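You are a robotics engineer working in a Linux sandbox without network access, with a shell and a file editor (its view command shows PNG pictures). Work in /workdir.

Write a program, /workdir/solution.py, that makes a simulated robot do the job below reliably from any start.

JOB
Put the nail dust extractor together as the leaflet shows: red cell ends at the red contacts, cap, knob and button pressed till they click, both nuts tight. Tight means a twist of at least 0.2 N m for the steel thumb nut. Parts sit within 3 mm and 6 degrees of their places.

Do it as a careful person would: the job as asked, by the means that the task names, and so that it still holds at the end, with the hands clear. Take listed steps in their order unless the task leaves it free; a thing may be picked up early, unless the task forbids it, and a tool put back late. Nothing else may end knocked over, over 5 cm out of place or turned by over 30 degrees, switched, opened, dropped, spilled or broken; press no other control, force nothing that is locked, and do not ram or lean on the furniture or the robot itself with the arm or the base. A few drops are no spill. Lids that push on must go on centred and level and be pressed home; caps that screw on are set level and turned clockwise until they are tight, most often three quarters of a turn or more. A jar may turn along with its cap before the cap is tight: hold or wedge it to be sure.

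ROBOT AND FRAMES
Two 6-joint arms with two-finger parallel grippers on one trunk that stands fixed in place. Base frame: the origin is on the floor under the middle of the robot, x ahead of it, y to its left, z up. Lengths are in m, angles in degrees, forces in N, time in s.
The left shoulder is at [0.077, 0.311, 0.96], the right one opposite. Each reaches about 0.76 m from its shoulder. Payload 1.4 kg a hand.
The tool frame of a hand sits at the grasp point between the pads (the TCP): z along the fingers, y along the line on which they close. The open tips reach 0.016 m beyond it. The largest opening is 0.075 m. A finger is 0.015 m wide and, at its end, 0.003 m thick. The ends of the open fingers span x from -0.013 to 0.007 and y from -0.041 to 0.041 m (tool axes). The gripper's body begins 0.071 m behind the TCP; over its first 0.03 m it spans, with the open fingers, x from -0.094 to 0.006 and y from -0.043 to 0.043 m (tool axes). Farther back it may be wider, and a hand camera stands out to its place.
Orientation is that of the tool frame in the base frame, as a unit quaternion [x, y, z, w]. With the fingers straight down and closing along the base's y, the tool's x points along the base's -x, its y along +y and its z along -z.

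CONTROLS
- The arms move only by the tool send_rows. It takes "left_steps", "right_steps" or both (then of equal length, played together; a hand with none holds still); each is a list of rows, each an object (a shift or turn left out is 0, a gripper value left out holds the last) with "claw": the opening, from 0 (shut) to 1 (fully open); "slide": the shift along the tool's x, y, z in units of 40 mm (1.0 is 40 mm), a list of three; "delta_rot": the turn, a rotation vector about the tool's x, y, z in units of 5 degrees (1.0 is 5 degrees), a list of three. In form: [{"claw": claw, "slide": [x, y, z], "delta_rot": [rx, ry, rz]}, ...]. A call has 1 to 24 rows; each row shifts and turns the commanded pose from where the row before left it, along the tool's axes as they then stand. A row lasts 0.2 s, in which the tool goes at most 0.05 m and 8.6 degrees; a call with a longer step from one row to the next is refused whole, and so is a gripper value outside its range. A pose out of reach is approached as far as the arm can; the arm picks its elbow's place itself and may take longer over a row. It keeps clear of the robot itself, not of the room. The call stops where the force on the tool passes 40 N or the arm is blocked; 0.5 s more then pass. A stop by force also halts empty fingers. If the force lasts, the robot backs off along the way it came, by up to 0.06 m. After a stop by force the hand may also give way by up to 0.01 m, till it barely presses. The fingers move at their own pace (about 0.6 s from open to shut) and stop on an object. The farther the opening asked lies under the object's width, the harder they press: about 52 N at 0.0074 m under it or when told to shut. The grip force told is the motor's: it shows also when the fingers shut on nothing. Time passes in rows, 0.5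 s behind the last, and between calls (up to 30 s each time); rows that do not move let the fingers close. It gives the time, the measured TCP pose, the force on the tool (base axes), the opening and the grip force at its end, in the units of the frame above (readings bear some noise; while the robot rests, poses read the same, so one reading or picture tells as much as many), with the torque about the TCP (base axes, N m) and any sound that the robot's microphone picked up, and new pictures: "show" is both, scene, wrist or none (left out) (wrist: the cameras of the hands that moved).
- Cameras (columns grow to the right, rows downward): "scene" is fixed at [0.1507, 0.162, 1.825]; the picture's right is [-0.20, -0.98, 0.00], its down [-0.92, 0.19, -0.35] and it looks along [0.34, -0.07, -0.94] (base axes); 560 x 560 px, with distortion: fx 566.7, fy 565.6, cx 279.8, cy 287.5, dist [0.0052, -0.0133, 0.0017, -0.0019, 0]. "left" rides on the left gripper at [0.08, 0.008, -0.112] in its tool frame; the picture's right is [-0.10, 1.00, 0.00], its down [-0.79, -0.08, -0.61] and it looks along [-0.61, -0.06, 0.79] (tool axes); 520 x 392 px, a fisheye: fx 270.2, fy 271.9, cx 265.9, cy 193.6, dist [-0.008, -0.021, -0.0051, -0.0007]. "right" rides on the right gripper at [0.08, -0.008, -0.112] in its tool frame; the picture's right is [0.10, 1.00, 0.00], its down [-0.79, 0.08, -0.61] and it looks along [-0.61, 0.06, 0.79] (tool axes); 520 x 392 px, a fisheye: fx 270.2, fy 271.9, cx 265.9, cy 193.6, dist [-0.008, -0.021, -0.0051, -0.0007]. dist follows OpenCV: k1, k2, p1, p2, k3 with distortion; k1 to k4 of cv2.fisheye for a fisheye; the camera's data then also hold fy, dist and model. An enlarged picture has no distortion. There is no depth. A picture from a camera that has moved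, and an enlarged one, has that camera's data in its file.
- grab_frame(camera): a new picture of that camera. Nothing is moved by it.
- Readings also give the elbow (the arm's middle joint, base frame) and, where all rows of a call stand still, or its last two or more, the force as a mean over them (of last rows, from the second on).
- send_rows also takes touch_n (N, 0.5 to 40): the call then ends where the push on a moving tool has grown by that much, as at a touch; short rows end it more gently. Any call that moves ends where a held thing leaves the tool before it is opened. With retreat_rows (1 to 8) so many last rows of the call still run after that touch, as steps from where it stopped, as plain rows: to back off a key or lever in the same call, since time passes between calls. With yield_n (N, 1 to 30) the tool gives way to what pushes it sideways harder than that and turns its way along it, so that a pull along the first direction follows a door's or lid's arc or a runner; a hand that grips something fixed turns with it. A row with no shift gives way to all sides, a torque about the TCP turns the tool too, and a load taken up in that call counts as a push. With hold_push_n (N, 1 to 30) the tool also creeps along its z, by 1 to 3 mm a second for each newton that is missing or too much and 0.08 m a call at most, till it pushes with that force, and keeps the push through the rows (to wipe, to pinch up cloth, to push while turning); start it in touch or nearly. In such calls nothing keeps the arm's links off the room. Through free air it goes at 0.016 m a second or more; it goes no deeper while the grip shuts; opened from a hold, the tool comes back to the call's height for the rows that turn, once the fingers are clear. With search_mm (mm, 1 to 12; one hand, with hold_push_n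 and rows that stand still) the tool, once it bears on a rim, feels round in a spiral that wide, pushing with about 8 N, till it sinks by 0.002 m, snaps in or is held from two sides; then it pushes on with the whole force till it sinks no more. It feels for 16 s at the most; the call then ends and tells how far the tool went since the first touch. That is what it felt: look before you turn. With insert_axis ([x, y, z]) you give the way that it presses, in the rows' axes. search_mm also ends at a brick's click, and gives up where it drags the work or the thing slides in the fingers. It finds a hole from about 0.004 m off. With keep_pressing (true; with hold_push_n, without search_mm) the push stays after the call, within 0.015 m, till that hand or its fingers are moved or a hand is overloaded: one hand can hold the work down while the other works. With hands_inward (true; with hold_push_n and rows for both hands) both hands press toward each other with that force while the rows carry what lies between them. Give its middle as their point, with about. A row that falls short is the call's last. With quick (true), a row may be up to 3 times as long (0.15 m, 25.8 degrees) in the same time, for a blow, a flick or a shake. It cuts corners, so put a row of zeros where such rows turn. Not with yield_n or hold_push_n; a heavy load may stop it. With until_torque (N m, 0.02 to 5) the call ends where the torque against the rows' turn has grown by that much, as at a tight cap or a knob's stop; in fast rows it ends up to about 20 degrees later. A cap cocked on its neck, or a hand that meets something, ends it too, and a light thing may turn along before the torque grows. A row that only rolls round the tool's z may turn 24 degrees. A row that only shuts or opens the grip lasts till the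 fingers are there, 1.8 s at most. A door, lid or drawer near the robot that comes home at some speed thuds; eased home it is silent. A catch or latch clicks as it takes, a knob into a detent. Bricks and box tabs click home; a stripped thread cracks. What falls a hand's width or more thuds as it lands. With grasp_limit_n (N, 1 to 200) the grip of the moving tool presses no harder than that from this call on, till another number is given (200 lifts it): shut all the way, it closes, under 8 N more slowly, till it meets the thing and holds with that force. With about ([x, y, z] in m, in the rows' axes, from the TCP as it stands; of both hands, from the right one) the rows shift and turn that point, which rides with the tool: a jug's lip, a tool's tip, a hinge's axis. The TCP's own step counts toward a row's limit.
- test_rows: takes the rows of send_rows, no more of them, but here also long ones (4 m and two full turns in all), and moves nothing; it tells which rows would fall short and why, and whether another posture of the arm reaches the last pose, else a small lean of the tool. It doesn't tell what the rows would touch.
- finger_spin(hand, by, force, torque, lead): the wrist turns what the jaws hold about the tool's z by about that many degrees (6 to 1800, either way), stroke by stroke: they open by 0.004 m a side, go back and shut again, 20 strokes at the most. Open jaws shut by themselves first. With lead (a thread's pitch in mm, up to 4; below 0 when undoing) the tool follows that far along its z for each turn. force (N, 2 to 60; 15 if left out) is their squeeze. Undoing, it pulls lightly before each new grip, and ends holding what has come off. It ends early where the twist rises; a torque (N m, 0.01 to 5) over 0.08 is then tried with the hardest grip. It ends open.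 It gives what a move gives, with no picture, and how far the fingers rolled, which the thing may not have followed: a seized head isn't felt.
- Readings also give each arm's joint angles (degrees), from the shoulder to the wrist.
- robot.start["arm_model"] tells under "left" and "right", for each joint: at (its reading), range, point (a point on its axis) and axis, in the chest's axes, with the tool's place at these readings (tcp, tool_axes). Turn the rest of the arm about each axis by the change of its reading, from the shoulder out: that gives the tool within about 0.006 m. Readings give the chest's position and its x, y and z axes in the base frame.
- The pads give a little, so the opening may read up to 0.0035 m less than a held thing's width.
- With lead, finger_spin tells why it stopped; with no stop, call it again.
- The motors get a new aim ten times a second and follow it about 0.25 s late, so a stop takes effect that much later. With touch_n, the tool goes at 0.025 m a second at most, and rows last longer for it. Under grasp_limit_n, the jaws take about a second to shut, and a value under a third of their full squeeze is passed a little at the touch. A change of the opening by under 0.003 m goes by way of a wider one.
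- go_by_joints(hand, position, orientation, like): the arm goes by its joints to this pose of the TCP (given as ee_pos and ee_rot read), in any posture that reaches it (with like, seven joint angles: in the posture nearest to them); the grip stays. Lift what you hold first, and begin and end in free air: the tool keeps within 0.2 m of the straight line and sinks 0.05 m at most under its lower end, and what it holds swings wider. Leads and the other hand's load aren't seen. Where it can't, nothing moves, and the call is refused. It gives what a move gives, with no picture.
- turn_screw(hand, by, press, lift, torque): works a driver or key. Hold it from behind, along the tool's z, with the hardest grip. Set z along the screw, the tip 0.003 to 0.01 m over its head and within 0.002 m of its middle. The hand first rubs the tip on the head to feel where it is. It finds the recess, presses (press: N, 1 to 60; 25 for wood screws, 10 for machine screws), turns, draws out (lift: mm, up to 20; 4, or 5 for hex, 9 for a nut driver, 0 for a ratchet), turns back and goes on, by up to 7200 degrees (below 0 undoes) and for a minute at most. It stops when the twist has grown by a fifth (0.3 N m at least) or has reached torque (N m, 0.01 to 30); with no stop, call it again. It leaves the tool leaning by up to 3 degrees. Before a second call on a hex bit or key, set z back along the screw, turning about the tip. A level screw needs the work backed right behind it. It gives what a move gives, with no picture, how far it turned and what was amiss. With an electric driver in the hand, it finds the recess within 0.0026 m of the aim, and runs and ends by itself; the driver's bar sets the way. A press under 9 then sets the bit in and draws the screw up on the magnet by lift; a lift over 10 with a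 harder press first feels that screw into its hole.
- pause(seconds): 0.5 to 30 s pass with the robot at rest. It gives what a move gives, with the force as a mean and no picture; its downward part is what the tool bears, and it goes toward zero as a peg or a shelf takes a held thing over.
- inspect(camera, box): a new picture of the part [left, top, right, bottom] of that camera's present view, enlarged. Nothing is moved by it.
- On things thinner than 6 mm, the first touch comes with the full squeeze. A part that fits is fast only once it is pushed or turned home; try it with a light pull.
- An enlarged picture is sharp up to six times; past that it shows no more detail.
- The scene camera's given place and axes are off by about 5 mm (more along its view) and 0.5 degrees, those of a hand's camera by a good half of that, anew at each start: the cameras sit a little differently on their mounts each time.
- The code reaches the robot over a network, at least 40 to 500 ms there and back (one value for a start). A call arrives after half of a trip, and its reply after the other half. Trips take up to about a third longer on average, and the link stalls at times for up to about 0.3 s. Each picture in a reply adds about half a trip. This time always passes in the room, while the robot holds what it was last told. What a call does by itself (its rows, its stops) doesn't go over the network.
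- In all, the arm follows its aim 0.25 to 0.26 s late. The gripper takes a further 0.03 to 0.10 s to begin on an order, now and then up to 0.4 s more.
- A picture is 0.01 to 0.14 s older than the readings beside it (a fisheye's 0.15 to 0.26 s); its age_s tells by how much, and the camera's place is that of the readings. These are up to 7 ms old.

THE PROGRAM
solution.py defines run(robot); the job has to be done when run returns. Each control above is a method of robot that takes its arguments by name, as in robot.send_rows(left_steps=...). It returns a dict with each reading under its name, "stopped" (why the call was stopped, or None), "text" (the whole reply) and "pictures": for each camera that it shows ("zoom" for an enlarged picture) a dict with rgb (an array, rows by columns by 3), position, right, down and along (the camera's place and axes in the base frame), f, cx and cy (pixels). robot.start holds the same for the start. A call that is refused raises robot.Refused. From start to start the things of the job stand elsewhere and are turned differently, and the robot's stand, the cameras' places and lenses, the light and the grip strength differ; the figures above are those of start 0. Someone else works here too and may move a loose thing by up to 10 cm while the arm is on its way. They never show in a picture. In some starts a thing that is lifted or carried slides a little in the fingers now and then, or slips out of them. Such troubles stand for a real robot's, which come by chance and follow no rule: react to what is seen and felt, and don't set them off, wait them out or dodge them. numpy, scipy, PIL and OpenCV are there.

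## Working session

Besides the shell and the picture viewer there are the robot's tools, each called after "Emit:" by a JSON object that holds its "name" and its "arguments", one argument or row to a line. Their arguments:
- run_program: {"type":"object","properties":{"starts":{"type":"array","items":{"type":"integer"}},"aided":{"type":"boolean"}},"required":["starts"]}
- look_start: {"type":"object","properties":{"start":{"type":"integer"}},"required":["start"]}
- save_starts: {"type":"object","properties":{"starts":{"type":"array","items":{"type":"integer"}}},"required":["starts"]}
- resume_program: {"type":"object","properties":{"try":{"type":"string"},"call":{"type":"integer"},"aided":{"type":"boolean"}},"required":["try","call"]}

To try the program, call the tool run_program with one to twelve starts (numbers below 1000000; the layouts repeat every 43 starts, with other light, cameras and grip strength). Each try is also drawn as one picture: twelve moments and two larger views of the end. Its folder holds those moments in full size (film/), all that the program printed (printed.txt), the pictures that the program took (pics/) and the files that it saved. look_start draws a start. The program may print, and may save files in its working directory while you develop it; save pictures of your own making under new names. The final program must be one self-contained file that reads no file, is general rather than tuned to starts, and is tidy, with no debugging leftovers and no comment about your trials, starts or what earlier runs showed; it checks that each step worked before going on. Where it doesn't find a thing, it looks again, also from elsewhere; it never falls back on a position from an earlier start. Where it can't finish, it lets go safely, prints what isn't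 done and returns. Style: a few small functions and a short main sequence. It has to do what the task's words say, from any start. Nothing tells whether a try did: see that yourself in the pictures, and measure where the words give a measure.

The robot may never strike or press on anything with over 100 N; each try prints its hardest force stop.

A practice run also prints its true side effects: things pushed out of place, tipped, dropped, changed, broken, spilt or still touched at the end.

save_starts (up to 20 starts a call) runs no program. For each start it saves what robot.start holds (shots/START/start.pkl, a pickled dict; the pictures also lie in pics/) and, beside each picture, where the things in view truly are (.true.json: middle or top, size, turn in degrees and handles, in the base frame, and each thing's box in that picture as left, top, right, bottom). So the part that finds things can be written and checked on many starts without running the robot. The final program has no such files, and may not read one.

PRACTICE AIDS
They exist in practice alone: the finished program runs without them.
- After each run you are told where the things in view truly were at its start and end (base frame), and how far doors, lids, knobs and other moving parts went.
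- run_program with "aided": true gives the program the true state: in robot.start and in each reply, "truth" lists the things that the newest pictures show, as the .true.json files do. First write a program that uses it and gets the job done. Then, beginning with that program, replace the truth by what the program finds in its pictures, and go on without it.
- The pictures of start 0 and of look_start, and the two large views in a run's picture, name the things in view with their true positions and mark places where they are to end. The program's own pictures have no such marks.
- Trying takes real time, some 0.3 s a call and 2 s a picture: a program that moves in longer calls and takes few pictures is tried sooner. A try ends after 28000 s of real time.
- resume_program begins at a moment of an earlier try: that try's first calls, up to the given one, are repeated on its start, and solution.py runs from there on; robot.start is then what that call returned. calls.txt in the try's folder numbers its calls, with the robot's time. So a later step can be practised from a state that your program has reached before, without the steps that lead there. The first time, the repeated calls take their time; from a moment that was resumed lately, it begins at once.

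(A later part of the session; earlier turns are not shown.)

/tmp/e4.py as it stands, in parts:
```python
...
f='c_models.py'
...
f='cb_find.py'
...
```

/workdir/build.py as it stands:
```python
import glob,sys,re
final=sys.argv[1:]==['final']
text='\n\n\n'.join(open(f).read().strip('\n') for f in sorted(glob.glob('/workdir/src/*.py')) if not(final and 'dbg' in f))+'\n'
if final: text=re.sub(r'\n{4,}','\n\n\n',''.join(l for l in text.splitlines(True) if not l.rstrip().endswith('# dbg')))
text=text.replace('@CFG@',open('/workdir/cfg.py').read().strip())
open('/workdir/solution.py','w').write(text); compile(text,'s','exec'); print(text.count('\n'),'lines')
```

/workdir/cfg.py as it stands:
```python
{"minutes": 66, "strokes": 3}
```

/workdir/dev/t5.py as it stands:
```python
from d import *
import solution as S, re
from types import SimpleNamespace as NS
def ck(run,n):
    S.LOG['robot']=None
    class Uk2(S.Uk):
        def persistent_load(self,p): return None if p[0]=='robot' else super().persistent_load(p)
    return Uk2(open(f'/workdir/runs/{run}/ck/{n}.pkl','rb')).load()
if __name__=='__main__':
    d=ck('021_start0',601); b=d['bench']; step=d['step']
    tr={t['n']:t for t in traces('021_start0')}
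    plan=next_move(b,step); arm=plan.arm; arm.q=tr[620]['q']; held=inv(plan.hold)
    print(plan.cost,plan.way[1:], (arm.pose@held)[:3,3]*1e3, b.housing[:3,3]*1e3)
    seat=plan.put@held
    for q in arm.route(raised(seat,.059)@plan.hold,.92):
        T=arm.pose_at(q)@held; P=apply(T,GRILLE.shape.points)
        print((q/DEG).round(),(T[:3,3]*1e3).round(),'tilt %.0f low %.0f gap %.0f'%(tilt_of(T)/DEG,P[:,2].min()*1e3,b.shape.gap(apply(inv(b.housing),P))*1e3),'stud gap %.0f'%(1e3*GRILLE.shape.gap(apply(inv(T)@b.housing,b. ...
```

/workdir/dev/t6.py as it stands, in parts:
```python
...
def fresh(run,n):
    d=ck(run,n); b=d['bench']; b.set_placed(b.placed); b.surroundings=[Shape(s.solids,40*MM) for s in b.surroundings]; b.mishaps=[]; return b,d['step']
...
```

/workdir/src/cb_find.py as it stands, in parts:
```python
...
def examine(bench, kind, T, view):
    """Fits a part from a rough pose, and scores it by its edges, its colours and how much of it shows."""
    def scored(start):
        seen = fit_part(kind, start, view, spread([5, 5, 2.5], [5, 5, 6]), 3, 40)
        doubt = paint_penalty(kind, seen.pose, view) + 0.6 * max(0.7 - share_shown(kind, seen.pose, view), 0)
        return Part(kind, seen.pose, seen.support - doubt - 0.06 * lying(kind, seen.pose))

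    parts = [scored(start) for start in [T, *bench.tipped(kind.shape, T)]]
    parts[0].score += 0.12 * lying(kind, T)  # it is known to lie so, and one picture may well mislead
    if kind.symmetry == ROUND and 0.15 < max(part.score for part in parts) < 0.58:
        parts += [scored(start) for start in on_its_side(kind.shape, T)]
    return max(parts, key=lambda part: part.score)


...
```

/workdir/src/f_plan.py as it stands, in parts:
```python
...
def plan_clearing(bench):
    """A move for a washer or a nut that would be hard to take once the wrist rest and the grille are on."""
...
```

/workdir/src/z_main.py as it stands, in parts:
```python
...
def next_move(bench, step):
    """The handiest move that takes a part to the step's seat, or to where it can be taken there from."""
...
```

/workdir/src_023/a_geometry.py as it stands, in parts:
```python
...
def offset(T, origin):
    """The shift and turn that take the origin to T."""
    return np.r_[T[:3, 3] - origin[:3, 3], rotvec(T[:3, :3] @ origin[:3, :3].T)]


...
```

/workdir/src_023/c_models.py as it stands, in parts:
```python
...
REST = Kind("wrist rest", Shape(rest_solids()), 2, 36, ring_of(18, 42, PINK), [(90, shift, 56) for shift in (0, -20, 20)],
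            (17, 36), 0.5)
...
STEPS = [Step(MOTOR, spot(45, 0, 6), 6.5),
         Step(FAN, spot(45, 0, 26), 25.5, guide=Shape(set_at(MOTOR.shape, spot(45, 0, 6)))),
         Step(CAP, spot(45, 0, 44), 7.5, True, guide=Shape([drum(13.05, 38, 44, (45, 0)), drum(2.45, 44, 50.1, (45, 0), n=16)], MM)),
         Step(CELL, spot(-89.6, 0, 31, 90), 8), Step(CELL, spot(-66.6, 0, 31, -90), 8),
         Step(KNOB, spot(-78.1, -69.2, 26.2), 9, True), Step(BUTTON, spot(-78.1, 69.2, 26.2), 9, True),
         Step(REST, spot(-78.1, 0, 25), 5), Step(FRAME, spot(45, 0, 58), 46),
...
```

View /tmp/m.png

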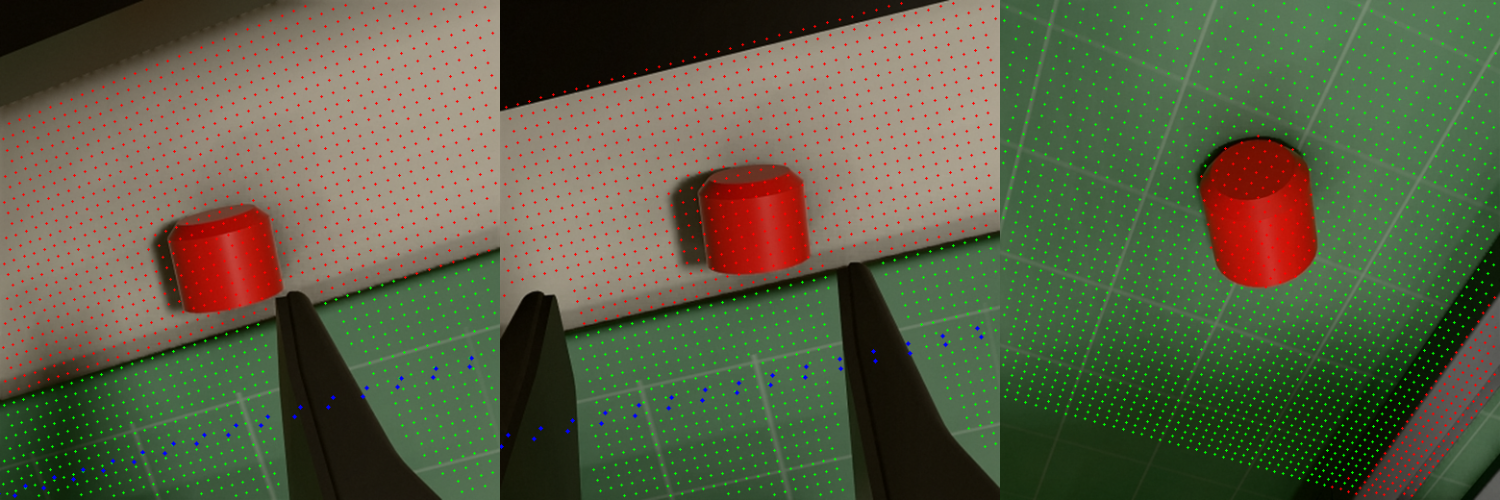

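```bash
cd /workdir; sed -i 's/parts\[0\].score += 0.12 \* lying/parts[0].score += 0.17 * lying/' src/cb_find.py; echo '{"minutes": 68, "strokes": 3}' > cfg.py; python build.py; cd dev; export OPENBLAS_NUM_THREADS=1; (timeout 280 python mock.py 31 > /tmp/m31.txt 2>&1 &) ; timeout 280 python mock.py 33 > /tmp/m33.txt 2>&1; sleep 5; tail -n 25 /tmp/m31.txt /tmp/m33.txt | cut -c1-170; cat mock.py | head -70
```

```text
2269 lines
==> /tmp/m31.txt <==

==> /tmp/m33.txt <==
690|18 DONE 1204.40
The extractor is put together.
33 sim 1204 s 691 calls, cpu 18
"""mock.py layout [kinds]: runs the job on ideal kinematics with blind vision, to catch Python errors"""
import os,shutil
from q1 import *
import solution as S
s=int(sys.argv[1]); d=f'/tmp/mock_start{s}'; shutil.rmtree(d,ignore_errors=True); os.makedirs(d); os.chdir(d)
PROF={}
class R:
    class Refused(Exception): pass
    def __init__(me):
        me.start=pickle.load(open(f'/workdir/shots/{s}/start.pkl','rb')); me._n=0; me.t=0; me.width=0; me.tw=0
        me.q={k:read_joints(me.start,k) for k in SIGN}; me.cmd={k:read_pose(me.start,k) for k in SIGN}; me.w={k:75 for k in SIGN}
    def reply(me,stopped=None):
        me._n+=1; me.t+=.8; r=dict(time_s=me.t,stopped=stopped,text='heard: snap'*(me._n%2))
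        for k,g in SIGN.items():
            q=me.q[k]/DEG; T=forward(k,me.q[k])
            r.update({k+'_ee_pos':T[:3,3],k+'_ee_rot':Rotation.from_matrix(T[:3,:3]).as_quat(),k+'_joint angles':[-g*q[0],q[1],0,q[2],q[3],90+g*q[4],g*q[5]],k+'_grip_width':me.w[k]*MM,k+'_contact_force':[0,0,0],k+'_moment':[0,0,0],k+'_grasp_force':0})
        return r
    def send_rows(me,left_steps=None,right_steps=None,**o):
        stop=None; f=sys._getframe(); names=[]
        while f: names.append(f.f_code.co_name); f=f.f_back
        names=[n for n in names if n in ('travel','go','mend','sink','push','rest','set_grip','twist','stroke','hover','make_room','withdraw','press_in','close_in','insert')]
        key='<'.join(names[:2]); PROF[key]=PROF.get(key,np.zeros(2))+[1,.9+.2*len(left_steps or right_steps)]
        for k,rows in (('left',left_steps),('right',right_steps)):
            if rows is not None: assert 1<=len(rows)<=24,len(rows)
            for row in rows or []:
                a,b=np.array(row.get('slide',[0]*3))*.04,np.array(row.get('delta_rot',[0.]*3))*5*DEG; me.t+=.2
                assert norm(a)<=.05 and norm(b)<=8.6*DEG,row
                me.cmd[k]=me.cmd[k]@frame(a,rot(*b)); c=inverse(k,me.cmd[k]); me.q[k]=np.clip(me.q[k],c-lag(c,np.ones(6))*.88,c-lag(c,-np.ones(6))*.88)
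                if 'claw' in row: me.w[k]=max(row['claw']*75,me.width if me.cmd[k][2,3]<.885 else 0); me.t+=.6
            if rows and 'until_torque' in o:
                me.tw+=1
                if me.tw%9>6: stop='the torque has grown'; me.cmd[k]=forward(k,me.q[k])
        return me.reply(stop)
    def go_by_joints(me,hand,position,orientation):
        me.cmd[hand]=frame(position,Rotation.from_quat(orientation).as_matrix()); me.q[hand]=inverse(hand,me.cmd[hand]); return me.reply()
    def inspect(me,camera,box):
        me._n+=1; me.t+=.4; assert box[2]>box[0]>=0
        return dict(pictures=dict(zoom=dict(rgb=np.zeros((8,8,3),np.uint8),f=1000,cx=4,cy=4)))
robot=R()
def set_up(b):
    f=fake(s); b.calibration.housing,b.calibration.errors,b.mat,b.loose=f.calibration.housing,f.calibration.errors,f.mat,f.loose
    b.home=b.housing; b.loose.append(Part(NUT,next(free_spots(b,Part(NUT,np.eye(4))))))
S.set_up=set_up
S.fit=lambda shape,start,*a,**k: Fit(start,.7,spread(.2,.1))
S.refit=lambda shape,start,*a,**k: Fit(start,.7,spread(.2,.1))
S.guesses=lambda *a,**k: []
S.best_parts=lambda *a,**k: []
S.examine=lambda b,kind,T,v: Part(kind,T,.7)
S.keep=lambda *a,**k: None
g=S.pick_up
def grasp(bench,plan): robot.width=plan.width-1.2; return g(bench,plan)
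S.pick_up=grasp
if sys.argv[2:]: S.CFG[s]=sys.argv[2:]
else: S.CFG.pop(s,None)
S.run(robot)
print(s,'sim %.0f s'%robot.t,robot._n,'calls, cpu %.0f'%time.process_time()); os.system("grep -E 'TROUBLE|GIVEN|DONE|no checkpoint' log.txt | head; grep -B4 -E '^[A-Za-z_.]*(Error|Exception)' log.txt")

if os.environ.get('PROF'): print(*['%s %d/%ds'%(k,*v) for k,v in sorted(PROF.items(),key=lambda x:-x[1][1])],sep=', ')
```

```bash
sleep 20; cat /tmp/m31.txt | cut -c1-170; grep " plan " /tmp/mock_start31/log.txt | cut -c1-110; cd /workdir/dev; export OPENBLAS_NUM_THREADS=1; cat > t13.py <<'E'
from t6 import *
for run in ('025_start33','025_start42','025_start41','025_start74'):
    ns=sorted(int(f.split('/')[-1][:-4]) for f in glob.glob(f'/workdir/runs/{run}/ck/*.pkl'))
    for n in ns:
        b,step=fresh(run,n)
        if step.kind is REST:
            t0=time.time(); pl=plan_clearing(b); print(run,'clearing',pl.cost,pl.part and (pl.part.kind.name,pl.part.place*1e3,(pl.put@inv(pl.hold))[:3,3]*1e3),'%.0fs'%(time.time()-t0),flush=True)
        if step is STEPS[13] and run[-2:] in ('33','42'):
            print([(p.kind.name,(p.place*1e3).round()) for p in b.loose]); t0=time.time(); pl=next_move(b,step)
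            print(pl.cost,pl.action,pl.part and pl.part.kind.name,pl.end is not None and offset(pl.end,b.housing)*U,pl.hold is not None and pl.hold[:3].round(3),'%.0fs'%(time.time()-t0),flush=True)
E
timeout 400 python t13.py
```

```text
-1|1 plan motor left seat cost 0.44 tilt 5.00 38 62 54 [-35.  19. 139.  22.  -4. -61.] [-44.  66.  53.  60.   
38|2 plan fan left seat cost 0.75 tilt 10.00 26 50 42 [  4.  11. 149.  20.   9.  65.] [-46.  59.  61.  53.   2
74|2 plan cap left seat cost 0.05 tilt 10.00 16 40 32 [-31.  29. 125.  19.   1.  -1.] [-46.  58.  60.  55.  -0
110|3 plan cell right seat cost 0.93 tilt 0.00 14 38 24 [ -1.  10. 148.  17.  -1. -74.] [ 55.  34. 100.  41.  
145|4 plan cell right seat cost 2.12 tilt 0.00 14 38 19 [ 22.  20. 132.  22.  -1.  72.] [52. 37. 95. 43. -1. 4
176|5 plan knob left seat cost 0.05 tilt 5.00 23.60 47.60 39.60 [-42.  27. 129.  23.  -2. -24.] [-63.  60.  62
211|15 plan button right seat cost 6.68 tilt 40.00 17 24 33 [ 59.  23. 140. -26.  10.  15.] [ 55.  23. 129. -1
248|30 plan washer right rest cost 8.66 tilt 10.00 19 43 43 [ 60.  40. 103.  37.   8. -59.] [-2. 55. 72. 58. -
277|31 plan wrist rest right seat cost 1.49 tilt 10.00 56 75 72 [-58.  21. 131.  32.   4. -24.] [58. 45. 80. 5
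314|32 plan frame left seat cost 0.22 tilt 10.00 13 37 29 [-20.  42. 101.  31.   3.  14.] [-45.  57.  58.  61.
352|33 plan filter left seat cost 1.05 tilt 5.00 54 75 64 [  7.  55.  77.  48.  -4. -57.] [-39.  60.  49.  70.
384|34 plan filter right seat cost 0.95 tilt 5.00 54 75 64 [-12.  59.  59.  55.   3.  58.] [ 31.  47.  64.  59
421|35 plan grille right seat cost 0.24 tilt 5.00 5.60 29.60 21.60 [14. 39. 94. 37. -2. -7.] [41. 46. 65. 61. 
459|37 plan washer right seat cost 1.41 tilt 15.00 19 43 24 [ -2.  34. 113.  13.  -0.   5.] [45. 49. 59. 52. -
492|49 plan washer right seat cost 8.20 tilt 10.00 19 43 24 [ 68.  71.  41.  65.   9. -77.] [ 23.  51.  59.  7
530|50 plan nut left seat cost 1.34 tilt 0.00 25.50 49.50 41.50 [-32.  37. 113.  34.   0.  70.] [-36.  53.  61
565|51 plan strokes left 1.42 180 tilt 20.00
597|52 plan nut right seat cost 0.94 tilt 0.00 25.50 49.50 41.50 [ 24.  26. 122.  27.  -1. -10.] [32. 42. 71. 
633|53 plan strokes right 1.41 180 tilt 20.00
025_start33 clearing inf None 1s
[('washer', array([654., 128., 745.])), ('nut', array([ 457., -102.,  745.])), ('nut', array([358., -23., 744.]))]
11.847321152039578 shove housing [-10.46 -24.01   0.     0.     0.    -8.42] [[-0.53 -0.79  0.32  0.08]
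 [-0.84  0.52 -0.12  0.1 ]
 [-0.07 -0.34 -0.94  0.03]] 4s
025_start42 clearing inf None 0s
[('nut', array([ 396., -160.,  743.])), ('nut', array([ 255., -149.,  743.]))]
inf rest None False False 0s
025_start41 clearing 9.896185212055201 ('washer', array([ 180.21, -145.28,  743.74]), array([ 340., -240.,  746.])) 23s
025_start74 clearing 7.240428764523298 ('nut', array([194.84, -28.96, 743.36]), array([ 360., -340.,  746.])) 7s
```

```bash
cat /tmp/m31.txt | cut -c1-170; tail -n 2 /tmp/mock_start31/log.txt | cut -c1-150; cd /workdir; cp -r src src_026
```

```text
667|54 DONE 1187.80
The extractor is put together.
31 sim 1188 s 668 calls, cpu 54
666|54     follow [ 0.08  0.17 -0.09  0.13 -0.15 -0.12] [-5.5  -4.36  3.9  -0.31  2.21 12.53] [0.6  1.3  0.85 1.35 1.22 0.95] 102.49
667|54 DONE 1187.80
```

Emit:
{"name": "run_program", "arguments": {
  "starts": [91,119,107,117,102,123,125,110,111,115,108,118],
  "aided": true
}}

```text
start 91: the program ran to its end; ended at 2104 s after 1168 calls; force stops 0; side effects: none; picture: runs/026_start91/film.png
truly, at the start (base frame, m): extractor housing middle [0.513, 0.02, 0.798], turned -90.0 degrees; fan motor middle [0.319, 0.26, 0.763], turned 95.0 degrees; fan wheel middle [0.457, 0.415, 0.754], turned 21.0 degrees; battery cell middle [0.45, -0.195, 0.753], turned -90.0 degrees; battery cell middle [0.381, -0.247, 0.753], turned -56.0 degrees; wrist rest middle [0.353, -0.355, 0.766], turned 42.0 degrees; filter frame middle [0.576, 0.233, 0.756], turned -90.0 degrees; pleated filter middle [0.608, 0.441, 0.752], turned -54.0 degrees; pleated filter middle [0.535, -0.358, 0.754], turned -40.0 degrees; copper grille middle [0.582, -0.164, 0.758], turned 8.0 degrees; rubber washer middle [0.327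, -0.099, 0.744], turned -164.0 degrees; rubber washer middle [0.662, 0.095, 0.748], turned 26.0 degrees; yellow fan cap middle [0.45, 0.128, 0.752], turned -97.0 degrees; speed knob middle [0.384, 0.134, 0.754], turned 156.0 degrees; power button middle [0.336, 0.146, 0.747], turned -155.0 degrees; steel thumb nut middle [0.435, -0.105, 0.752], turned 150.0 degrees
truly, at the end (base frame, m): extractor housing middle [0.516, 0.0, 0.798], turned -99.0 degrees; fan motor middle [0.561, -0.006, 0.775], turned 171.0 degrees; fan wheel middle [0.56, -0.005, 0.781], turned -62.0 degrees; battery cell middle [0.428, 0.013, 0.784], turned 81.0 degrees; battery cell middle [0.451, 0.01, 0.784], turned -99.0 degrees; wrist rest middle [0.44, 0.012, 0.793], turned 81.0 degrees; filter frame middle [0.56, -0.007, 0.814], turned -99.0 degrees; pleated filter middle [0.564, 0.028, 0.816], turned -98.0 degrees; pleated filter middle [0.553, -0.04, 0.816], turned -99.0 degrees; copper grille middle [0.56, -0.008, 0.828], turned 81.0 degrees; rubber washer middle [0.571, 0.066, 0.832], turned -148.0 degrees; rubber washer middle [0.55, -0.08, 0.832], turned -12.0 degrees; yellow fan cap middle [0.561, -0.006, 0.796], turned -92.0 degrees; speed knob middle [0.429, -0.057, 0.781], turned 134.0 degrees; power button middle [0.449, 0.08, 0.779], turned -162.0 degrees; steel thumb nut middle [0.55, -0.08, 0.848], turned 119.0 degrees
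The extractor is put together.

start 119: the program ran to its end; ended at 2117 s after 1188 calls; force stops 0; side effects: none; picture: runs/026_start119/film.png
truly, at the start (base frame, m): extractor housing middle [0.513, 0.02, 0.798], turned -90.0 degrees; fan motor middle [0.442, 0.492, 0.763], turned 24.0 degrees; fan wheel middle [0.418, 0.351, 0.755], turned -90.0 degrees; battery cell middle [0.45, -0.195, 0.753], turned -90.0 degrees; battery cell middle [0.395, -0.22, 0.753], turned -74.0 degrees; wrist rest middle [0.492, -0.41, 0.764], turned -127.0 degrees; filter frame middle [0.576, 0.233, 0.756], turned -90.0 degrees; pleated filter middle [0.676, 0.407, 0.752], turned 163.0 degrees; pleated filter middle [0.589, -0.418, 0.751], turned -6.0 degrees; copper grille middle [0.576, -0.193, 0.758], turned -90.0 degrees; rubber washer middle [0.321, 0.232, 0.744], turned 145.0 degrees; rubber washer middle [0.653, 0.1, 0.75], turned -105.0 degrees; yellow fan cap middle [0.468, 0.188, 0.752], turned 90.0 degrees; speed knob middle [0.384, 0.187, 0.754], turned -141.0 degrees; power button middle [0.315, 0.177, 0.747], turned 35.0 degrees; steel thumb nut middle [0.45, -0.115, 0.752], turned 90.0 degrees
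truly, at the end (base frame, m): extractor housing middle [0.516, 0.004, 0.798], turned -97.0 degrees; fan motor middle [0.561, -0.001, 0.775], turned -7.0 degrees; fan wheel middle [0.561, 0.0, 0.781], turned -164.0 degrees; battery cell middle [0.45, 0.012, 0.784], turned -97.0 degrees; battery cell middle [0.427, 0.015, 0.784], turned 83.0 degrees; wrist rest middle [0.439, 0.014, 0.793], turned -97.0 degrees; filter frame middle [0.561, -0.001, 0.814], turned -97.0 degrees; pleated filter middle [0.558, -0.035, 0.816], turned 83.0 degrees; pleated filter middle [0.564, 0.034, 0.816], turned 83.0 degrees; copper grille middle [0.56, -0.002, 0.828], turned -97.0 degrees; rubber washer middle [0.569, 0.072, 0.832], turned 162.0 degrees; rubber washer middle [0.551, -0.074, 0.832], turned -82.0 degrees; yellow fan cap middle [0.561, -0.001, 0.796], turned 70.0 degrees; speed knob middle [0.43, -0.055, 0.781], turned -175.0 degrees; power button middle [0.447, 0.082, 0.779], turned 43.0 degrees; steel thumb nut middle [0.57, 0.072, 0.848], turned 75.0 degrees

start 107: the program ran to its end; ended at 2044 s after 1014 calls; force stops 0; side effects: none; picture: runs/026_start107/film.png
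truly, at the start (base frame, m): extractor housing middle [0.363, -0.03, 0.798], turned -90.0 degrees; fan motor middle [0.195, 0.145, 0.767], turned 98.0 degrees; fan wheel middle [0.259, 0.384, 0.751], turned -1.0 degrees; battery cell middle [0.3, -0.245, 0.753], turned -90.0 degrees; battery cell middle [0.258, -0.212, 0.753], turned 95.0 degrees; wrist rest middle [0.349, -0.447, 0.764], turned 8.0 degrees; filter frame middle [0.426, 0.183, 0.756], turned -90.0 degrees; pleated filter middle [0.495, 0.326, 0.754], turned -82.0 degrees; pleated filter middle [0.459, -0.406, 0.754], turned 7.0 degrees; copper grille middle [0.426, -0.243, 0.758], turned -90.0 degrees; rubber washer middle [0.196, -0.172, 0.744], turned -56.0 degrees; rubber washer middle [0.337, 0.324, 0.75], turned 47.0 degrees; yellow fan cap middle [0.318, 0.138, 0.752], turned 90.0 degrees; speed knob middle [0.273, 0.138, 0.754], turned 90.0 degrees; power button middle [0.195, 0.056, 0.748], turned 91.0 degrees; steel thumb nut middle [0.3, -0.165, 0.752], turned 90.0 degrees
truly, at the end (base frame, m): extractor housing middle [0.363, -0.03, 0.798], turned -90.0 degrees; fan motor middle [0.407, -0.03, 0.775], turned 90.0 degrees; fan wheel middle [0.408, -0.029, 0.781], turned -114.0 degrees; battery cell middle [0.297, -0.03, 0.784], turned -90.0 degrees; battery cell middle [0.273, -0.031, 0.784], turned 90.0 degrees; wrist rest middle [0.285, -0.03, 0.793], turned 90.0 degrees; filter frame middle [0.407, -0.03, 0.814], turned -90.0 degrees; pleated filter middle [0.408, 0.005, 0.816], turned -90.0 degrees; pleated filter middle [0.407, -0.065, 0.816], turned 90.0 degrees; copper grille middle [0.407, -0.031, 0.828], turned -90.0 degrees; rubber washer middle [0.408, -0.105, 0.832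], turned -72.0 degrees; rubber washer middle [0.408, 0.044, 0.832], turned 5.0 degrees; yellow fan cap middle [0.407, -0.03, 0.796], turned 93.0 degrees; speed knob middle [0.285, -0.099, 0.781], turned 60.0 degrees; power button middle [0.285, 0.039, 0.779], turned 126.0 degrees; steel thumb nut middle [0.408, -0.104, 0.847], turned -173.0 degrees
The extractor is put together.

start 117: the program ran to its end; ended at 2261 s after 1043 calls; force stops 0; side effects: none; picture: runs/026_start117/film.png
truly, at the start (base frame, m): extractor housing middle [0.375, -0.03, 0.798], turned -89.0 degrees; fan motor middle [0.278, 0.194, 0.769], turned -89.0 degrees; fan wheel middle [0.271, 0.317, 0.755], turned 72.0 degrees; battery cell middle [0.315, -0.246, 0.753], turned -89.0 degrees; battery cell middle [0.259, -0.264, 0.753], turned -78.0 degrees; wrist rest middle [0.189, -0.438, 0.761], turned -85.0 degrees; filter frame middle [0.436, 0.184, 0.756], turned -89.0 degrees; pleated filter middle [0.481, 0.414, 0.751], turned -133.0 degrees; pleated filter middle [0.508, -0.44, 0.752], turned 134.0 degrees; copper grille middle [0.433, -0.21, 0.758], turned -176.0 degrees; rubber washer middle [0.187, 0.192, 0.744], turned 168.0 degrees; rubber washer middle [0.178, 0.024, 0.744], turned 43.0 degrees; yellow fan cap middle [0.334, 0.157, 0.752], turned 35.0 degrees; speed knob middle [0.283, 0.137, 0.754], turned 91.0 degrees; power button middle [0.238, 0.023, 0.753], turned 179.0 degrees; steel thumb nut middle [0.306, -0.186, 0.752], turned -19.0 degrees
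truly, at the end (base frame, m): extractor housing middle [0.437, -0.029, 0.798], turned -88.0 degrees; fan motor middle [0.481, -0.028, 0.775], turned 2.0 degrees; fan wheel middle [0.481, -0.027, 0.781], turned -51.0 degrees; battery cell middle [0.37, -0.031, 0.784], turned -88.0 degrees; battery cell middle [0.347, -0.032, 0.784], turned 92.0 degrees; wrist rest middle [0.358, -0.031, 0.793], turned 92.0 degrees; filter frame middle [0.482, -0.028, 0.814], turned -88.0 degrees; pleated filter middle [0.479, 0.007, 0.816], turned -88.0 degrees; pleated filter middle [0.482, -0.063, 0.816], turned 92.0 degrees; copper grille middle [0.482, -0.029, 0.828], turned -88.0 degrees; rubber washer middle [0.48, 0.046, 0.832], turned 77.0 degrees; rubber washer middle [0.484, -0.101, 0.832], turned 171.0 degrees; yellow fan cap middle [0.481, -0.028, 0.796], turned 9.0 degrees; speed knob middle [0.361, -0.101, 0.781], turned 63.0 degrees; power button middle [0.356, 0.037, 0.779], turned 152.0 degrees; steel thumb nut middle [0.479, 0.046, 0.848], turned -3.0 degrees
The extractor is put together.

start 102: the program ran to its end; ended at 1689 s after 887 calls; force stops 0; side effects: none; picture: runs/026_start102/film.png
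truly, at the start (base frame, m): extractor housing middle [0.413, -0.03, 0.798], turned -90.0 degrees; fan motor middle [0.386, 0.406, 0.763], turned -175.0 degrees; fan wheel middle [0.274, 0.326, 0.755], turned 58.0 degrees; battery cell middle [0.35, -0.245, 0.753], turned -90.0 degrees; battery cell middle [0.239, -0.275, 0.75], turned -29.0 degrees; wrist rest middle [0.289, -0.414, 0.765], turned 165.0 degrees; filter frame middle [0.476, 0.183, 0.756], turned -90.0 degrees; pleated filter middle [0.478, 0.418, 0.751], turned -152.0 degrees; pleated filter middle [0.456, -0.406, 0.754], turned -87.0 degrees; copper grille middle [0.458, -0.218, 0.758], turned -84.0 degrees; rubber washer middle [0.248, -0.003, 0.747], turned -137.0 degrees; rubber washer middle [0.282, 0.142, 0.75], turned 173.0 degrees; yellow fan cap middle [0.43, 0.077, 0.752], turned 90.0 degrees; speed knob middle [0.366, 0.192, 0.754], turned -32.0 degrees; power button middle [0.249, 0.185, 0.75], turned 105.0 degrees; steel thumb nut middle [0.35, -0.165, 0.752], turned 90.0 degrees
truly, at the end (base frame, m): extractor housing middle [0.413, -0.03, 0.798], turned -90.0 degrees; fan motor middle [0.457, -0.029, 0.775], turned -180.0 degrees; fan wheel middle [0.456, -0.028, 0.781], turned -53.0 degrees; battery cell middle [0.323, -0.03, 0.784], turned 90.0 degrees; battery cell middle [0.347, -0.03, 0.784], turned -90.0 degrees; wrist rest middle [0.335, -0.03, 0.793], turned -90.0 degrees; filter frame middle [0.457, -0.029, 0.814], turned -90.0 degrees; pleated filter middle [0.458, -0.064, 0.816], turned -90.0 degrees; pleated filter middle [0.458, 0.006, 0.816], turned -90.0 degrees; copper grille middle [0.457, -0.03, 0.828], turned -90.0 degrees; rubber washer middle [0.458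, -0.104, 0.832], turned 104.0 degrees; rubber washer middle [0.458, 0.045, 0.832], turned -171.0 degrees; yellow fan cap middle [0.457, -0.029, 0.796], turned -136.0 degrees; speed knob middle [0.335, -0.099, 0.781], turned -75.0 degrees; power button middle [0.335, 0.039, 0.779], turned -104.0 degrees; steel thumb nut middle [0.458, -0.104, 0.847], turned -96.0 degrees
The extractor is put together.

start 123: the program ran to its end; ended at 1864 s after 1132 calls; force stops 0; side effects: none; picture: runs/026_start123/film.png
truly, at the start (base frame, m): extractor housing middle [0.566, 0.04, 0.798], turned -90.0 degrees; fan motor middle [0.379, 0.122, 0.763], turned 101.0 degrees; fan wheel middle [0.452, 0.417, 0.755], turned 141.0 degrees; battery cell middle [0.485, -0.182, 0.753], turned -98.0 degrees; battery cell middle [0.429, -0.144, 0.753], turned 176.0 degrees; wrist rest middle [0.431, -0.291, 0.767], turned 121.0 degrees; filter frame middle [0.628, 0.253, 0.756], turned -90.0 degrees; pleated filter middle [0.672, 0.429, 0.754], turned 29.0 degrees; pleated filter middle [0.606, -0.404, 0.751], turned -49.0 degrees; copper grille middle [0.626, -0.154, 0.758], turned -15.0 degrees; rubber washer middle [0.518, 0.324, 0.75], turned 87.0 degrees; rubber washer middle [0.417, -0.006, 0.75], turned -17.0 degrees; yellow fan cap middle [0.52, 0.207, 0.752], turned 90.0 degrees; speed knob middle [0.475, 0.207, 0.754], turned 90.0 degrees; power button middle [0.368, 0.311, 0.747], turned -127.0 degrees; steel thumb nut middle [0.495, -0.08, 0.752], turned 30.0 degrees
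truly, at the end (base frame, m): extractor housing middle [0.565, 0.039, 0.798], turned -90.0 degrees; fan motor middle [0.61, 0.04, 0.775], turned 90.0 degrees; fan wheel middle [0.61, 0.038, 0.781], turned 101.0 degrees; battery cell middle [0.499, 0.039, 0.784], turned -90.0 degrees; battery cell middle [0.476, 0.039, 0.784], turned 90.0 degrees; wrist rest middle [0.487, 0.04, 0.793], turned -90.0 degrees; filter frame middle [0.61, 0.039, 0.814], turned -90.0 degrees; pleated filter middle [0.609, 0.004, 0.816], turned 90.0 degrees; pleated filter middle [0.61, 0.074, 0.816], turned -90.0 degrees; copper grille middle [0.609, 0.04, 0.828], turned 90.0 degrees; rubber washer middle [0.609, 0.114, 0.832], turned 72.0 degrees; rubber washer middle [0.61, -0.034, 0.832], turned -34.0 degrees; speed knob middle [0.487, -0.03, 0.781], turned 59.0 degrees; power button middle [0.487, 0.108, 0.779], turned -154.0 degrees; steel thumb nut middle [0.61, -0.035, 0.849], turned -67.0 degrees; steel thumb nut middle [0.61, 0.113, 0.848], turned 53.0 degrees
The extractor is put together.

start 125: the program ran to its end; ended at 1652 s after 900 calls; force stops 0; side effects: none; picture: runs/026_start125/film.png
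truly, at the start (base frame, m): extractor housing middle [0.478, -0.025, 0.798], turned -90.0 degrees; fan motor middle [0.281, 0.244, 0.763], turned 34.0 degrees; fan wheel middle [0.384, 0.406, 0.75], turned -172.0 degrees; battery cell middle [0.414, -0.24, 0.753], turned -90.0 degrees; battery cell middle [0.337, -0.239, 0.753], turned -22.0 degrees; wrist rest middle [0.425, -0.459, 0.764], turned -147.0 degrees; filter frame middle [0.542, 0.187, 0.756], turned -90.0 degrees; pleated filter middle [0.551, 0.376, 0.753], turned 29.0 degrees; pleated filter middle [0.589, -0.422, 0.753], turned 83.0 degrees; copper grille middle [0.533, -0.226, 0.758], turned -180.0 degrees; rubber washer middle [0.331, 0.315, 0.75], turned 3.0 degrees; rubber washer middle [0.288, 0.064, 0.744], turned 82.0 degrees; yellow fan cap middle [0.432, 0.157, 0.752], turned 10.0 degrees; speed knob middle [0.388, 0.143, 0.754], turned 90.0 degrees; power button middle [0.285, 0.101, 0.747], turned -153.0 degrees; steel thumb nut middle [0.415, -0.141, 0.752], turned 180.0 degrees
truly, at the end (base frame, m): extractor housing middle [0.477, -0.025, 0.798], turned -90.0 degrees; fan motor middle [0.522, -0.025, 0.775], turned 90.0 degrees; fan wheel middle [0.523, -0.025, 0.781], turned 153.0 degrees; battery cell middle [0.411, -0.024, 0.784], turned -90.0 degrees; battery cell middle [0.387, -0.024, 0.784], turned 90.0 degrees; wrist rest middle [0.399, -0.025, 0.793], turned -90.0 degrees; filter frame middle [0.522, -0.025, 0.814], turned -90.0 degrees; pleated filter middle [0.522, -0.058, 0.816], turned 90.0 degrees; pleated filter middle [0.523, 0.011, 0.816], turned 90.0 degrees; copper grille middle [0.522, -0.025, 0.828], turned 90.0 degrees; rubber washer middle [0.522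, -0.099, 0.832], turned -82.0 degrees; rubber washer middle [0.522, 0.049, 0.832], turned 113.0 degrees; yellow fan cap middle [0.522, -0.025, 0.796], turned -4.0 degrees; speed knob middle [0.399, -0.094, 0.781], turned 75.0 degrees; power button middle [0.4, 0.044, 0.779], turned -166.0 degrees; steel thumb nut middle [0.522, -0.099, 0.847], turned 7.0 degrees
The extractor is put together.

start 110: the program ran to its end; ended at 1957 s after 968 calls; force stops 0; side effects: none; picture: runs/026_start110/film.png
truly, at the start (base frame, m): extractor housing middle [0.524, 0.028, 0.798], turned -91.0 degrees; fan motor middle [0.327, 0.001, 0.763], turned 25.0 degrees; fan wheel middle [0.456, 0.444, 0.75], turned 31.0 degrees; battery cell middle [0.49, -0.244, 0.753], turned 89.0 degrees; battery cell middle [0.302, -0.204, 0.747], turned -70.0 degrees; wrist rest middle [0.434, -0.363, 0.767], turned 66.0 degrees; filter frame middle [0.59, 0.241, 0.756], turned -91.0 degrees; pleated filter middle [0.609, 0.447, 0.752], turned 120.0 degrees; pleated filter middle [0.582, -0.352, 0.754], turned 19.0 degrees; copper grille middle [0.585, -0.185, 0.758], turned -91.0 degrees; rubber washer middle [0.367, 0.138, 0.748], turned 114.0 degrees; rubber washer middle [0.326, 0.184, 0.744], turned -54.0 degrees; yellow fan cap middle [0.479, 0.236, 0.752], turned -99.0 degrees; speed knob middle [0.457, 0.144, 0.754], turned -162.0 degrees; power button middle [0.401, 0.227, 0.753], turned -73.0 degrees; steel thumb nut middle [0.447, -0.151, 0.752], turned -89.0 degrees
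truly, at the end (base frame, m): extractor housing middle [0.524, 0.028, 0.798], turned -91.0 degrees; fan motor middle [0.569, 0.028, 0.775], turned 89.0 degrees; fan wheel middle [0.568, 0.029, 0.781], turned -55.0 degrees; battery cell middle [0.458, 0.029, 0.784], turned -91.0 degrees; battery cell middle [0.434, 0.029, 0.784], turned 89.0 degrees; wrist rest middle [0.446, 0.029, 0.793], turned 89.0 degrees; filter frame middle [0.569, 0.027, 0.814], turned -90.0 degrees; pleated filter middle [0.569, 0.061, 0.816], turned 90.0 degrees; pleated filter middle [0.569, -0.008, 0.816], turned 89.0 degrees; copper grille middle [0.568, 0.028, 0.828], turned -91.0 degrees; rubber washer middle [0.569, -0.046, 0.832], turned 6.0 degrees; rubber washer middle [0.57, 0.102, 0.832], turned -27.0 degrees; speed knob middle [0.445, -0.04, 0.781], turned 166.0 degrees; power button middle [0.447, 0.098, 0.779], turned -89.0 degrees; steel thumb nut middle [0.568, -0.046, 0.848], turned 8.0 degrees; steel thumb nut middle [0.57, 0.102, 0.848], turned 97.0 degrees
The extractor is put together.

start 111: the program ran to its end; ended at 1907 s after 1059 calls; force stops 0; side effects: none; picture: runs/026_start111/film.png
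truly, at the start (base frame, m): extractor housing middle [0.513, 0.02, 0.798], turned -90.0 degrees; fan motor middle [0.446, 0.26, 0.769], turned 20.0 degrees; fan wheel middle [0.366, 0.349, 0.755], turned -92.0 degrees; battery cell middle [0.485, -0.249, 0.753], turned 50.0 degrees; battery cell middle [0.328, -0.214, 0.747], turned -33.0 degrees; wrist rest middle [0.476, -0.403, 0.765], turned 117.0 degrees; filter frame middle [0.576, 0.233, 0.756], turned -90.0 degrees; pleated filter middle [0.547, 0.392, 0.754], turned 124.0 degrees; pleated filter middle [0.619, -0.356, 0.754], turned -10.0 degrees; copper grille middle [0.576, -0.193, 0.758], turned -90.0 degrees; rubber washer middle [0.355, 0.16, 0.749], turned -32.0 degrees; rubber washer middle [0.333, 0.272, 0.744], turned 60.0 degrees; yellow fan cap middle [0.468, 0.188, 0.752], turned 90.0 degrees; speed knob middle [0.416, 0.196, 0.754], turned 95.0 degrees; power button middle [0.374, 0.215, 0.753], turned -167.0 degrees; steel thumb nut middle [0.421, -0.16, 0.752], turned 106.0 degrees
truly, at the end (base frame, m): extractor housing middle [0.513, 0.019, 0.798], turned -90.0 degrees; fan motor middle [0.558, 0.02, 0.775], turned 0.0 degrees; fan wheel middle [0.559, 0.021, 0.781], turned -157.0 degrees; battery cell middle [0.446, 0.019, 0.784], turned -89.0 degrees; battery cell middle [0.423, 0.018, 0.784], turned 90.0 degrees; wrist rest middle [0.435, 0.018, 0.793], turned -90.0 degrees; filter frame middle [0.559, 0.021, 0.814], turned -89.0 degrees; pleated filter middle [0.56, 0.054, 0.816], turned 91.0 degrees; pleated filter middle [0.559, -0.013, 0.816], turned 91.0 degrees; copper grille middle [0.558, 0.02, 0.828], turned -90.0 degrees; rubber washer middle [0.558, -0.054, 0.832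], turned -125.0 degrees; rubber washer middle [0.558, 0.094, 0.832], turned 60.0 degrees; yellow fan cap middle [0.558, 0.02, 0.796], turned 75.0 degrees; speed knob middle [0.436, -0.05, 0.781], turned 79.0 degrees; power button middle [0.435, 0.088, 0.779], turned 180.0 degrees; steel thumb nut middle [0.559, -0.054, 0.848], turned 82.0 degrees
The extractor is put together.

start 115: the program ran to its end; ended at 2053 s after 952 calls; force stops 0; side effects: none; picture: runs/026_start115/film.png
truly, at the start (base frame, m): extractor housing middle [0.472, 0.072, 0.798], turned -89.0 degrees; fan motor middle [0.385, 0.539, 0.763], turned 115.0 degrees; fan wheel middle [0.311, 0.422, 0.755], turned -57.0 degrees; battery cell middle [0.384, -0.177, 0.753], turned -135.0 degrees; battery cell middle [0.355, -0.111, 0.753], turned 96.0 degrees; wrist rest middle [0.336, -0.28, 0.767], turned 2.0 degrees; filter frame middle [0.53, 0.286, 0.756], turned -89.0 degrees; pleated filter middle [0.55, 0.505, 0.751], turned -4.0 degrees; pleated filter middle [0.629, -0.324, 0.752], turned 142.0 degrees; copper grille middle [0.54, -0.14, 0.758], turned -89.0 degrees; rubber washer middle [0.296, 0.312, 0.744], turned 3.0 degrees; rubber washer middle [0.316, -0.025, 0.749], turned -1.0 degrees; yellow fan cap middle [0.417, 0.288, 0.752], turned 177.0 degrees; speed knob middle [0.372, 0.231, 0.754], turned 79.0 degrees; power button middle [0.277, 0.17, 0.747], turned -39.0 degrees; steel thumb nut middle [0.429, -0.072, 0.752], turned -144.0 degrees
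truly, at the end (base frame, m): extractor housing middle [0.472, 0.072, 0.798], turned -89.0 degrees; fan motor middle [0.517, 0.073, 0.775], turned 91.0 degrees; fan wheel middle [0.517, 0.073, 0.781], turned -155.0 degrees; battery cell middle [0.405, 0.071, 0.784], turned -89.0 degrees; battery cell middle [0.382, 0.07, 0.784], turned 91.0 degrees; wrist rest middle [0.393, 0.07, 0.793], turned 91.0 degrees; filter frame middle [0.517, 0.074, 0.814], turned -89.0 degrees; pleated filter middle [0.517, 0.108, 0.816], turned -89.0 degrees; pleated filter middle [0.516, 0.038, 0.816], turned 91.0 degrees; copper grille middle [0.516, 0.073, 0.828], turned -89.0 degrees; rubber washer middle [0.515, 0.147, 0.832], turned 67.0 degrees; rubber washer middle [0.519, -0.001, 0.832], turned -126.0 degrees; yellow fan cap middle [0.517, 0.073, 0.796], turned 150.0 degrees; speed knob middle [0.395, 0.001, 0.781], turned 53.0 degrees; power button middle [0.392, 0.139, 0.779], turned -43.0 degrees; steel thumb nut middle [0.518, -0.001, 0.847], turned 102.0 degrees
The extractor is put together.

start 108: the program ran to its end; ended at 1507 s after 879 calls; force stops 0; side effects: none; picture: runs/026_start108/film.png
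truly, at the start (base frame, m): extractor housing middle [0.463, 0.07, 0.798], turned -90.0 degrees; fan motor middle [0.318, 0.352, 0.769], turned -175.0 degrees; fan wheel middle [0.375, 0.466, 0.754], turned -138.0 degrees; battery cell middle [0.4, -0.145, 0.753], turned -90.0 degrees; battery cell middle [0.257, -0.219, 0.747], turned -81.0 degrees; wrist rest middle [0.307, -0.32, 0.765], turned 64.0 degrees; filter frame middle [0.526, 0.283, 0.756], turned -90.0 degrees; pleated filter middle [0.558, 0.464, 0.753], turned -112.0 degrees; pleated filter middle [0.559, -0.316, 0.754], turned -111.0 degrees; copper grille middle [0.526, -0.143, 0.758], turned -90.0 degrees; rubber washer middle [0.299, 0.259, 0.744], turned 152.0 degrees; rubber washer middle [0.689, 0.317, 0.744], turned -59.0 degrees; yellow fan cap middle [0.416, 0.255, 0.752], turned -170.0 degrees; speed knob middle [0.351, 0.262, 0.754], turned 172.0 degrees; power button middle [0.275, 0.207, 0.747], turned 16.0 degrees; steel thumb nut middle [0.387, -0.084, 0.752], turned -32.0 degrees
truly, at the end (base frame, m): extractor housing middle [0.463, 0.07, 0.798], turned -90.0 degrees; fan motor middle [0.507, 0.071, 0.775], turned 90.0 degrees; fan wheel middle [0.508, 0.07, 0.781], turned 153.0 degrees; battery cell middle [0.397, 0.07, 0.784], turned -90.0 degrees; battery cell middle [0.373, 0.07, 0.784], turned 90.0 degrees; wrist rest middle [0.385, 0.07, 0.793], turned 90.0 degrees; filter frame middle [0.508, 0.071, 0.814], turned -90.0 degrees; pleated filter middle [0.507, 0.105, 0.816], turned -90.0 degrees; pleated filter middle [0.509, 0.035, 0.816], turned -90.0 degrees; copper grille middle [0.507, 0.07, 0.828], turned -90.0 degrees; rubber washer middle [0.507, 0.145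, 0.832], turned -125.0 degrees; rubber washer middle [0.507, -0.003, 0.832], turned -92.0 degrees; yellow fan cap middle [0.507, 0.071, 0.796], turned 160.0 degrees; speed knob middle [0.385, 0.001, 0.781], turned 142.0 degrees; power button middle [0.385, 0.139, 0.779], turned 28.0 degrees; steel thumb nut middle [0.508, -0.004, 0.848], turned -25.0 degrees
The extractor is put together.

start 118: the program ran to its end; ended at 2045 s after 1062 calls; force stops 0; side effects: none; picture: runs/026_start118/film.png
truly, at the start (base frame, m): extractor housing middle [0.368, 0.055, 0.798], turned -90.0 degrees; fan motor middle [0.207, 0.178, 0.768], turned 145.0 degrees; fan wheel middle [0.232, 0.409, 0.755], turned -95.0 degrees; battery cell middle [0.304, -0.191, 0.753], turned -10.0 degrees; battery cell middle [0.218, -0.16, 0.753], turned 25.0 degrees; wrist rest middle [0.307, -0.296, 0.767], turned 2.0 degrees; filter frame middle [0.433, 0.268, 0.756], turned -90.0 degrees; pleated filter middle [0.381, 0.406, 0.754], turned 75.0 degrees; pleated filter middle [0.479, -0.315, 0.754], turned 114.0 degrees; copper grille middle [0.43, -0.158, 0.758], turned -90.0 degrees; rubber washer middle [0.45, 0.488, 0.744], turned 1.0 degrees; rubber washer middle [0.221, 0.323, 0.75], turned -164.0 degrees; yellow fan cap middle [0.324, 0.257, 0.752], turned -98.0 degrees; speed knob middle [0.278, 0.274, 0.754], turned -137.0 degrees; power button middle [0.223, 0.261, 0.753], turned 63.0 degrees; steel thumb nut middle [0.291, -0.066, 0.752], turned 90.0 degrees
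truly, at the end (base frame, m): extractor housing middle [0.376, 0.084, 0.798], turned -101.0 degrees; fan motor middle [0.419, 0.075, 0.775], turned 79.0 degrees; fan wheel middle [0.418, 0.075, 0.781], turned -65.0 degrees; battery cell middle [0.288, 0.101, 0.784], turned 79.0 degrees; battery cell middle [0.311, 0.096, 0.784], turned -101.0 degrees; wrist rest middle [0.299, 0.098, 0.793], turned 79.0 degrees; filter frame middle [0.419, 0.074, 0.814], turned -101.0 degrees; pleated filter middle [0.426, 0.108, 0.816], turned 79.0 degrees; pleated filter middle [0.411, 0.04, 0.816], turned 79.0 degrees; copper grille middle [0.419, 0.074, 0.828], turned -101.0 degrees; rubber washer middle [0.434, 0.147, 0.832], turned -65.0 degrees; rubber washer middle [0.405, 0.003, 0.832], turned 152.0 degrees; yellow fan cap middle [0.419, 0.075, 0.796], turned -124.0 degrees; speed knob middle [0.286, 0.031, 0.781], turned 168.0 degrees; power button middle [0.312, 0.167, 0.779], turned -8.0 degrees; steel thumb nut middle [0.434, 0.148, 0.847], turned 27.0 degrees
The extractor is put together.
```

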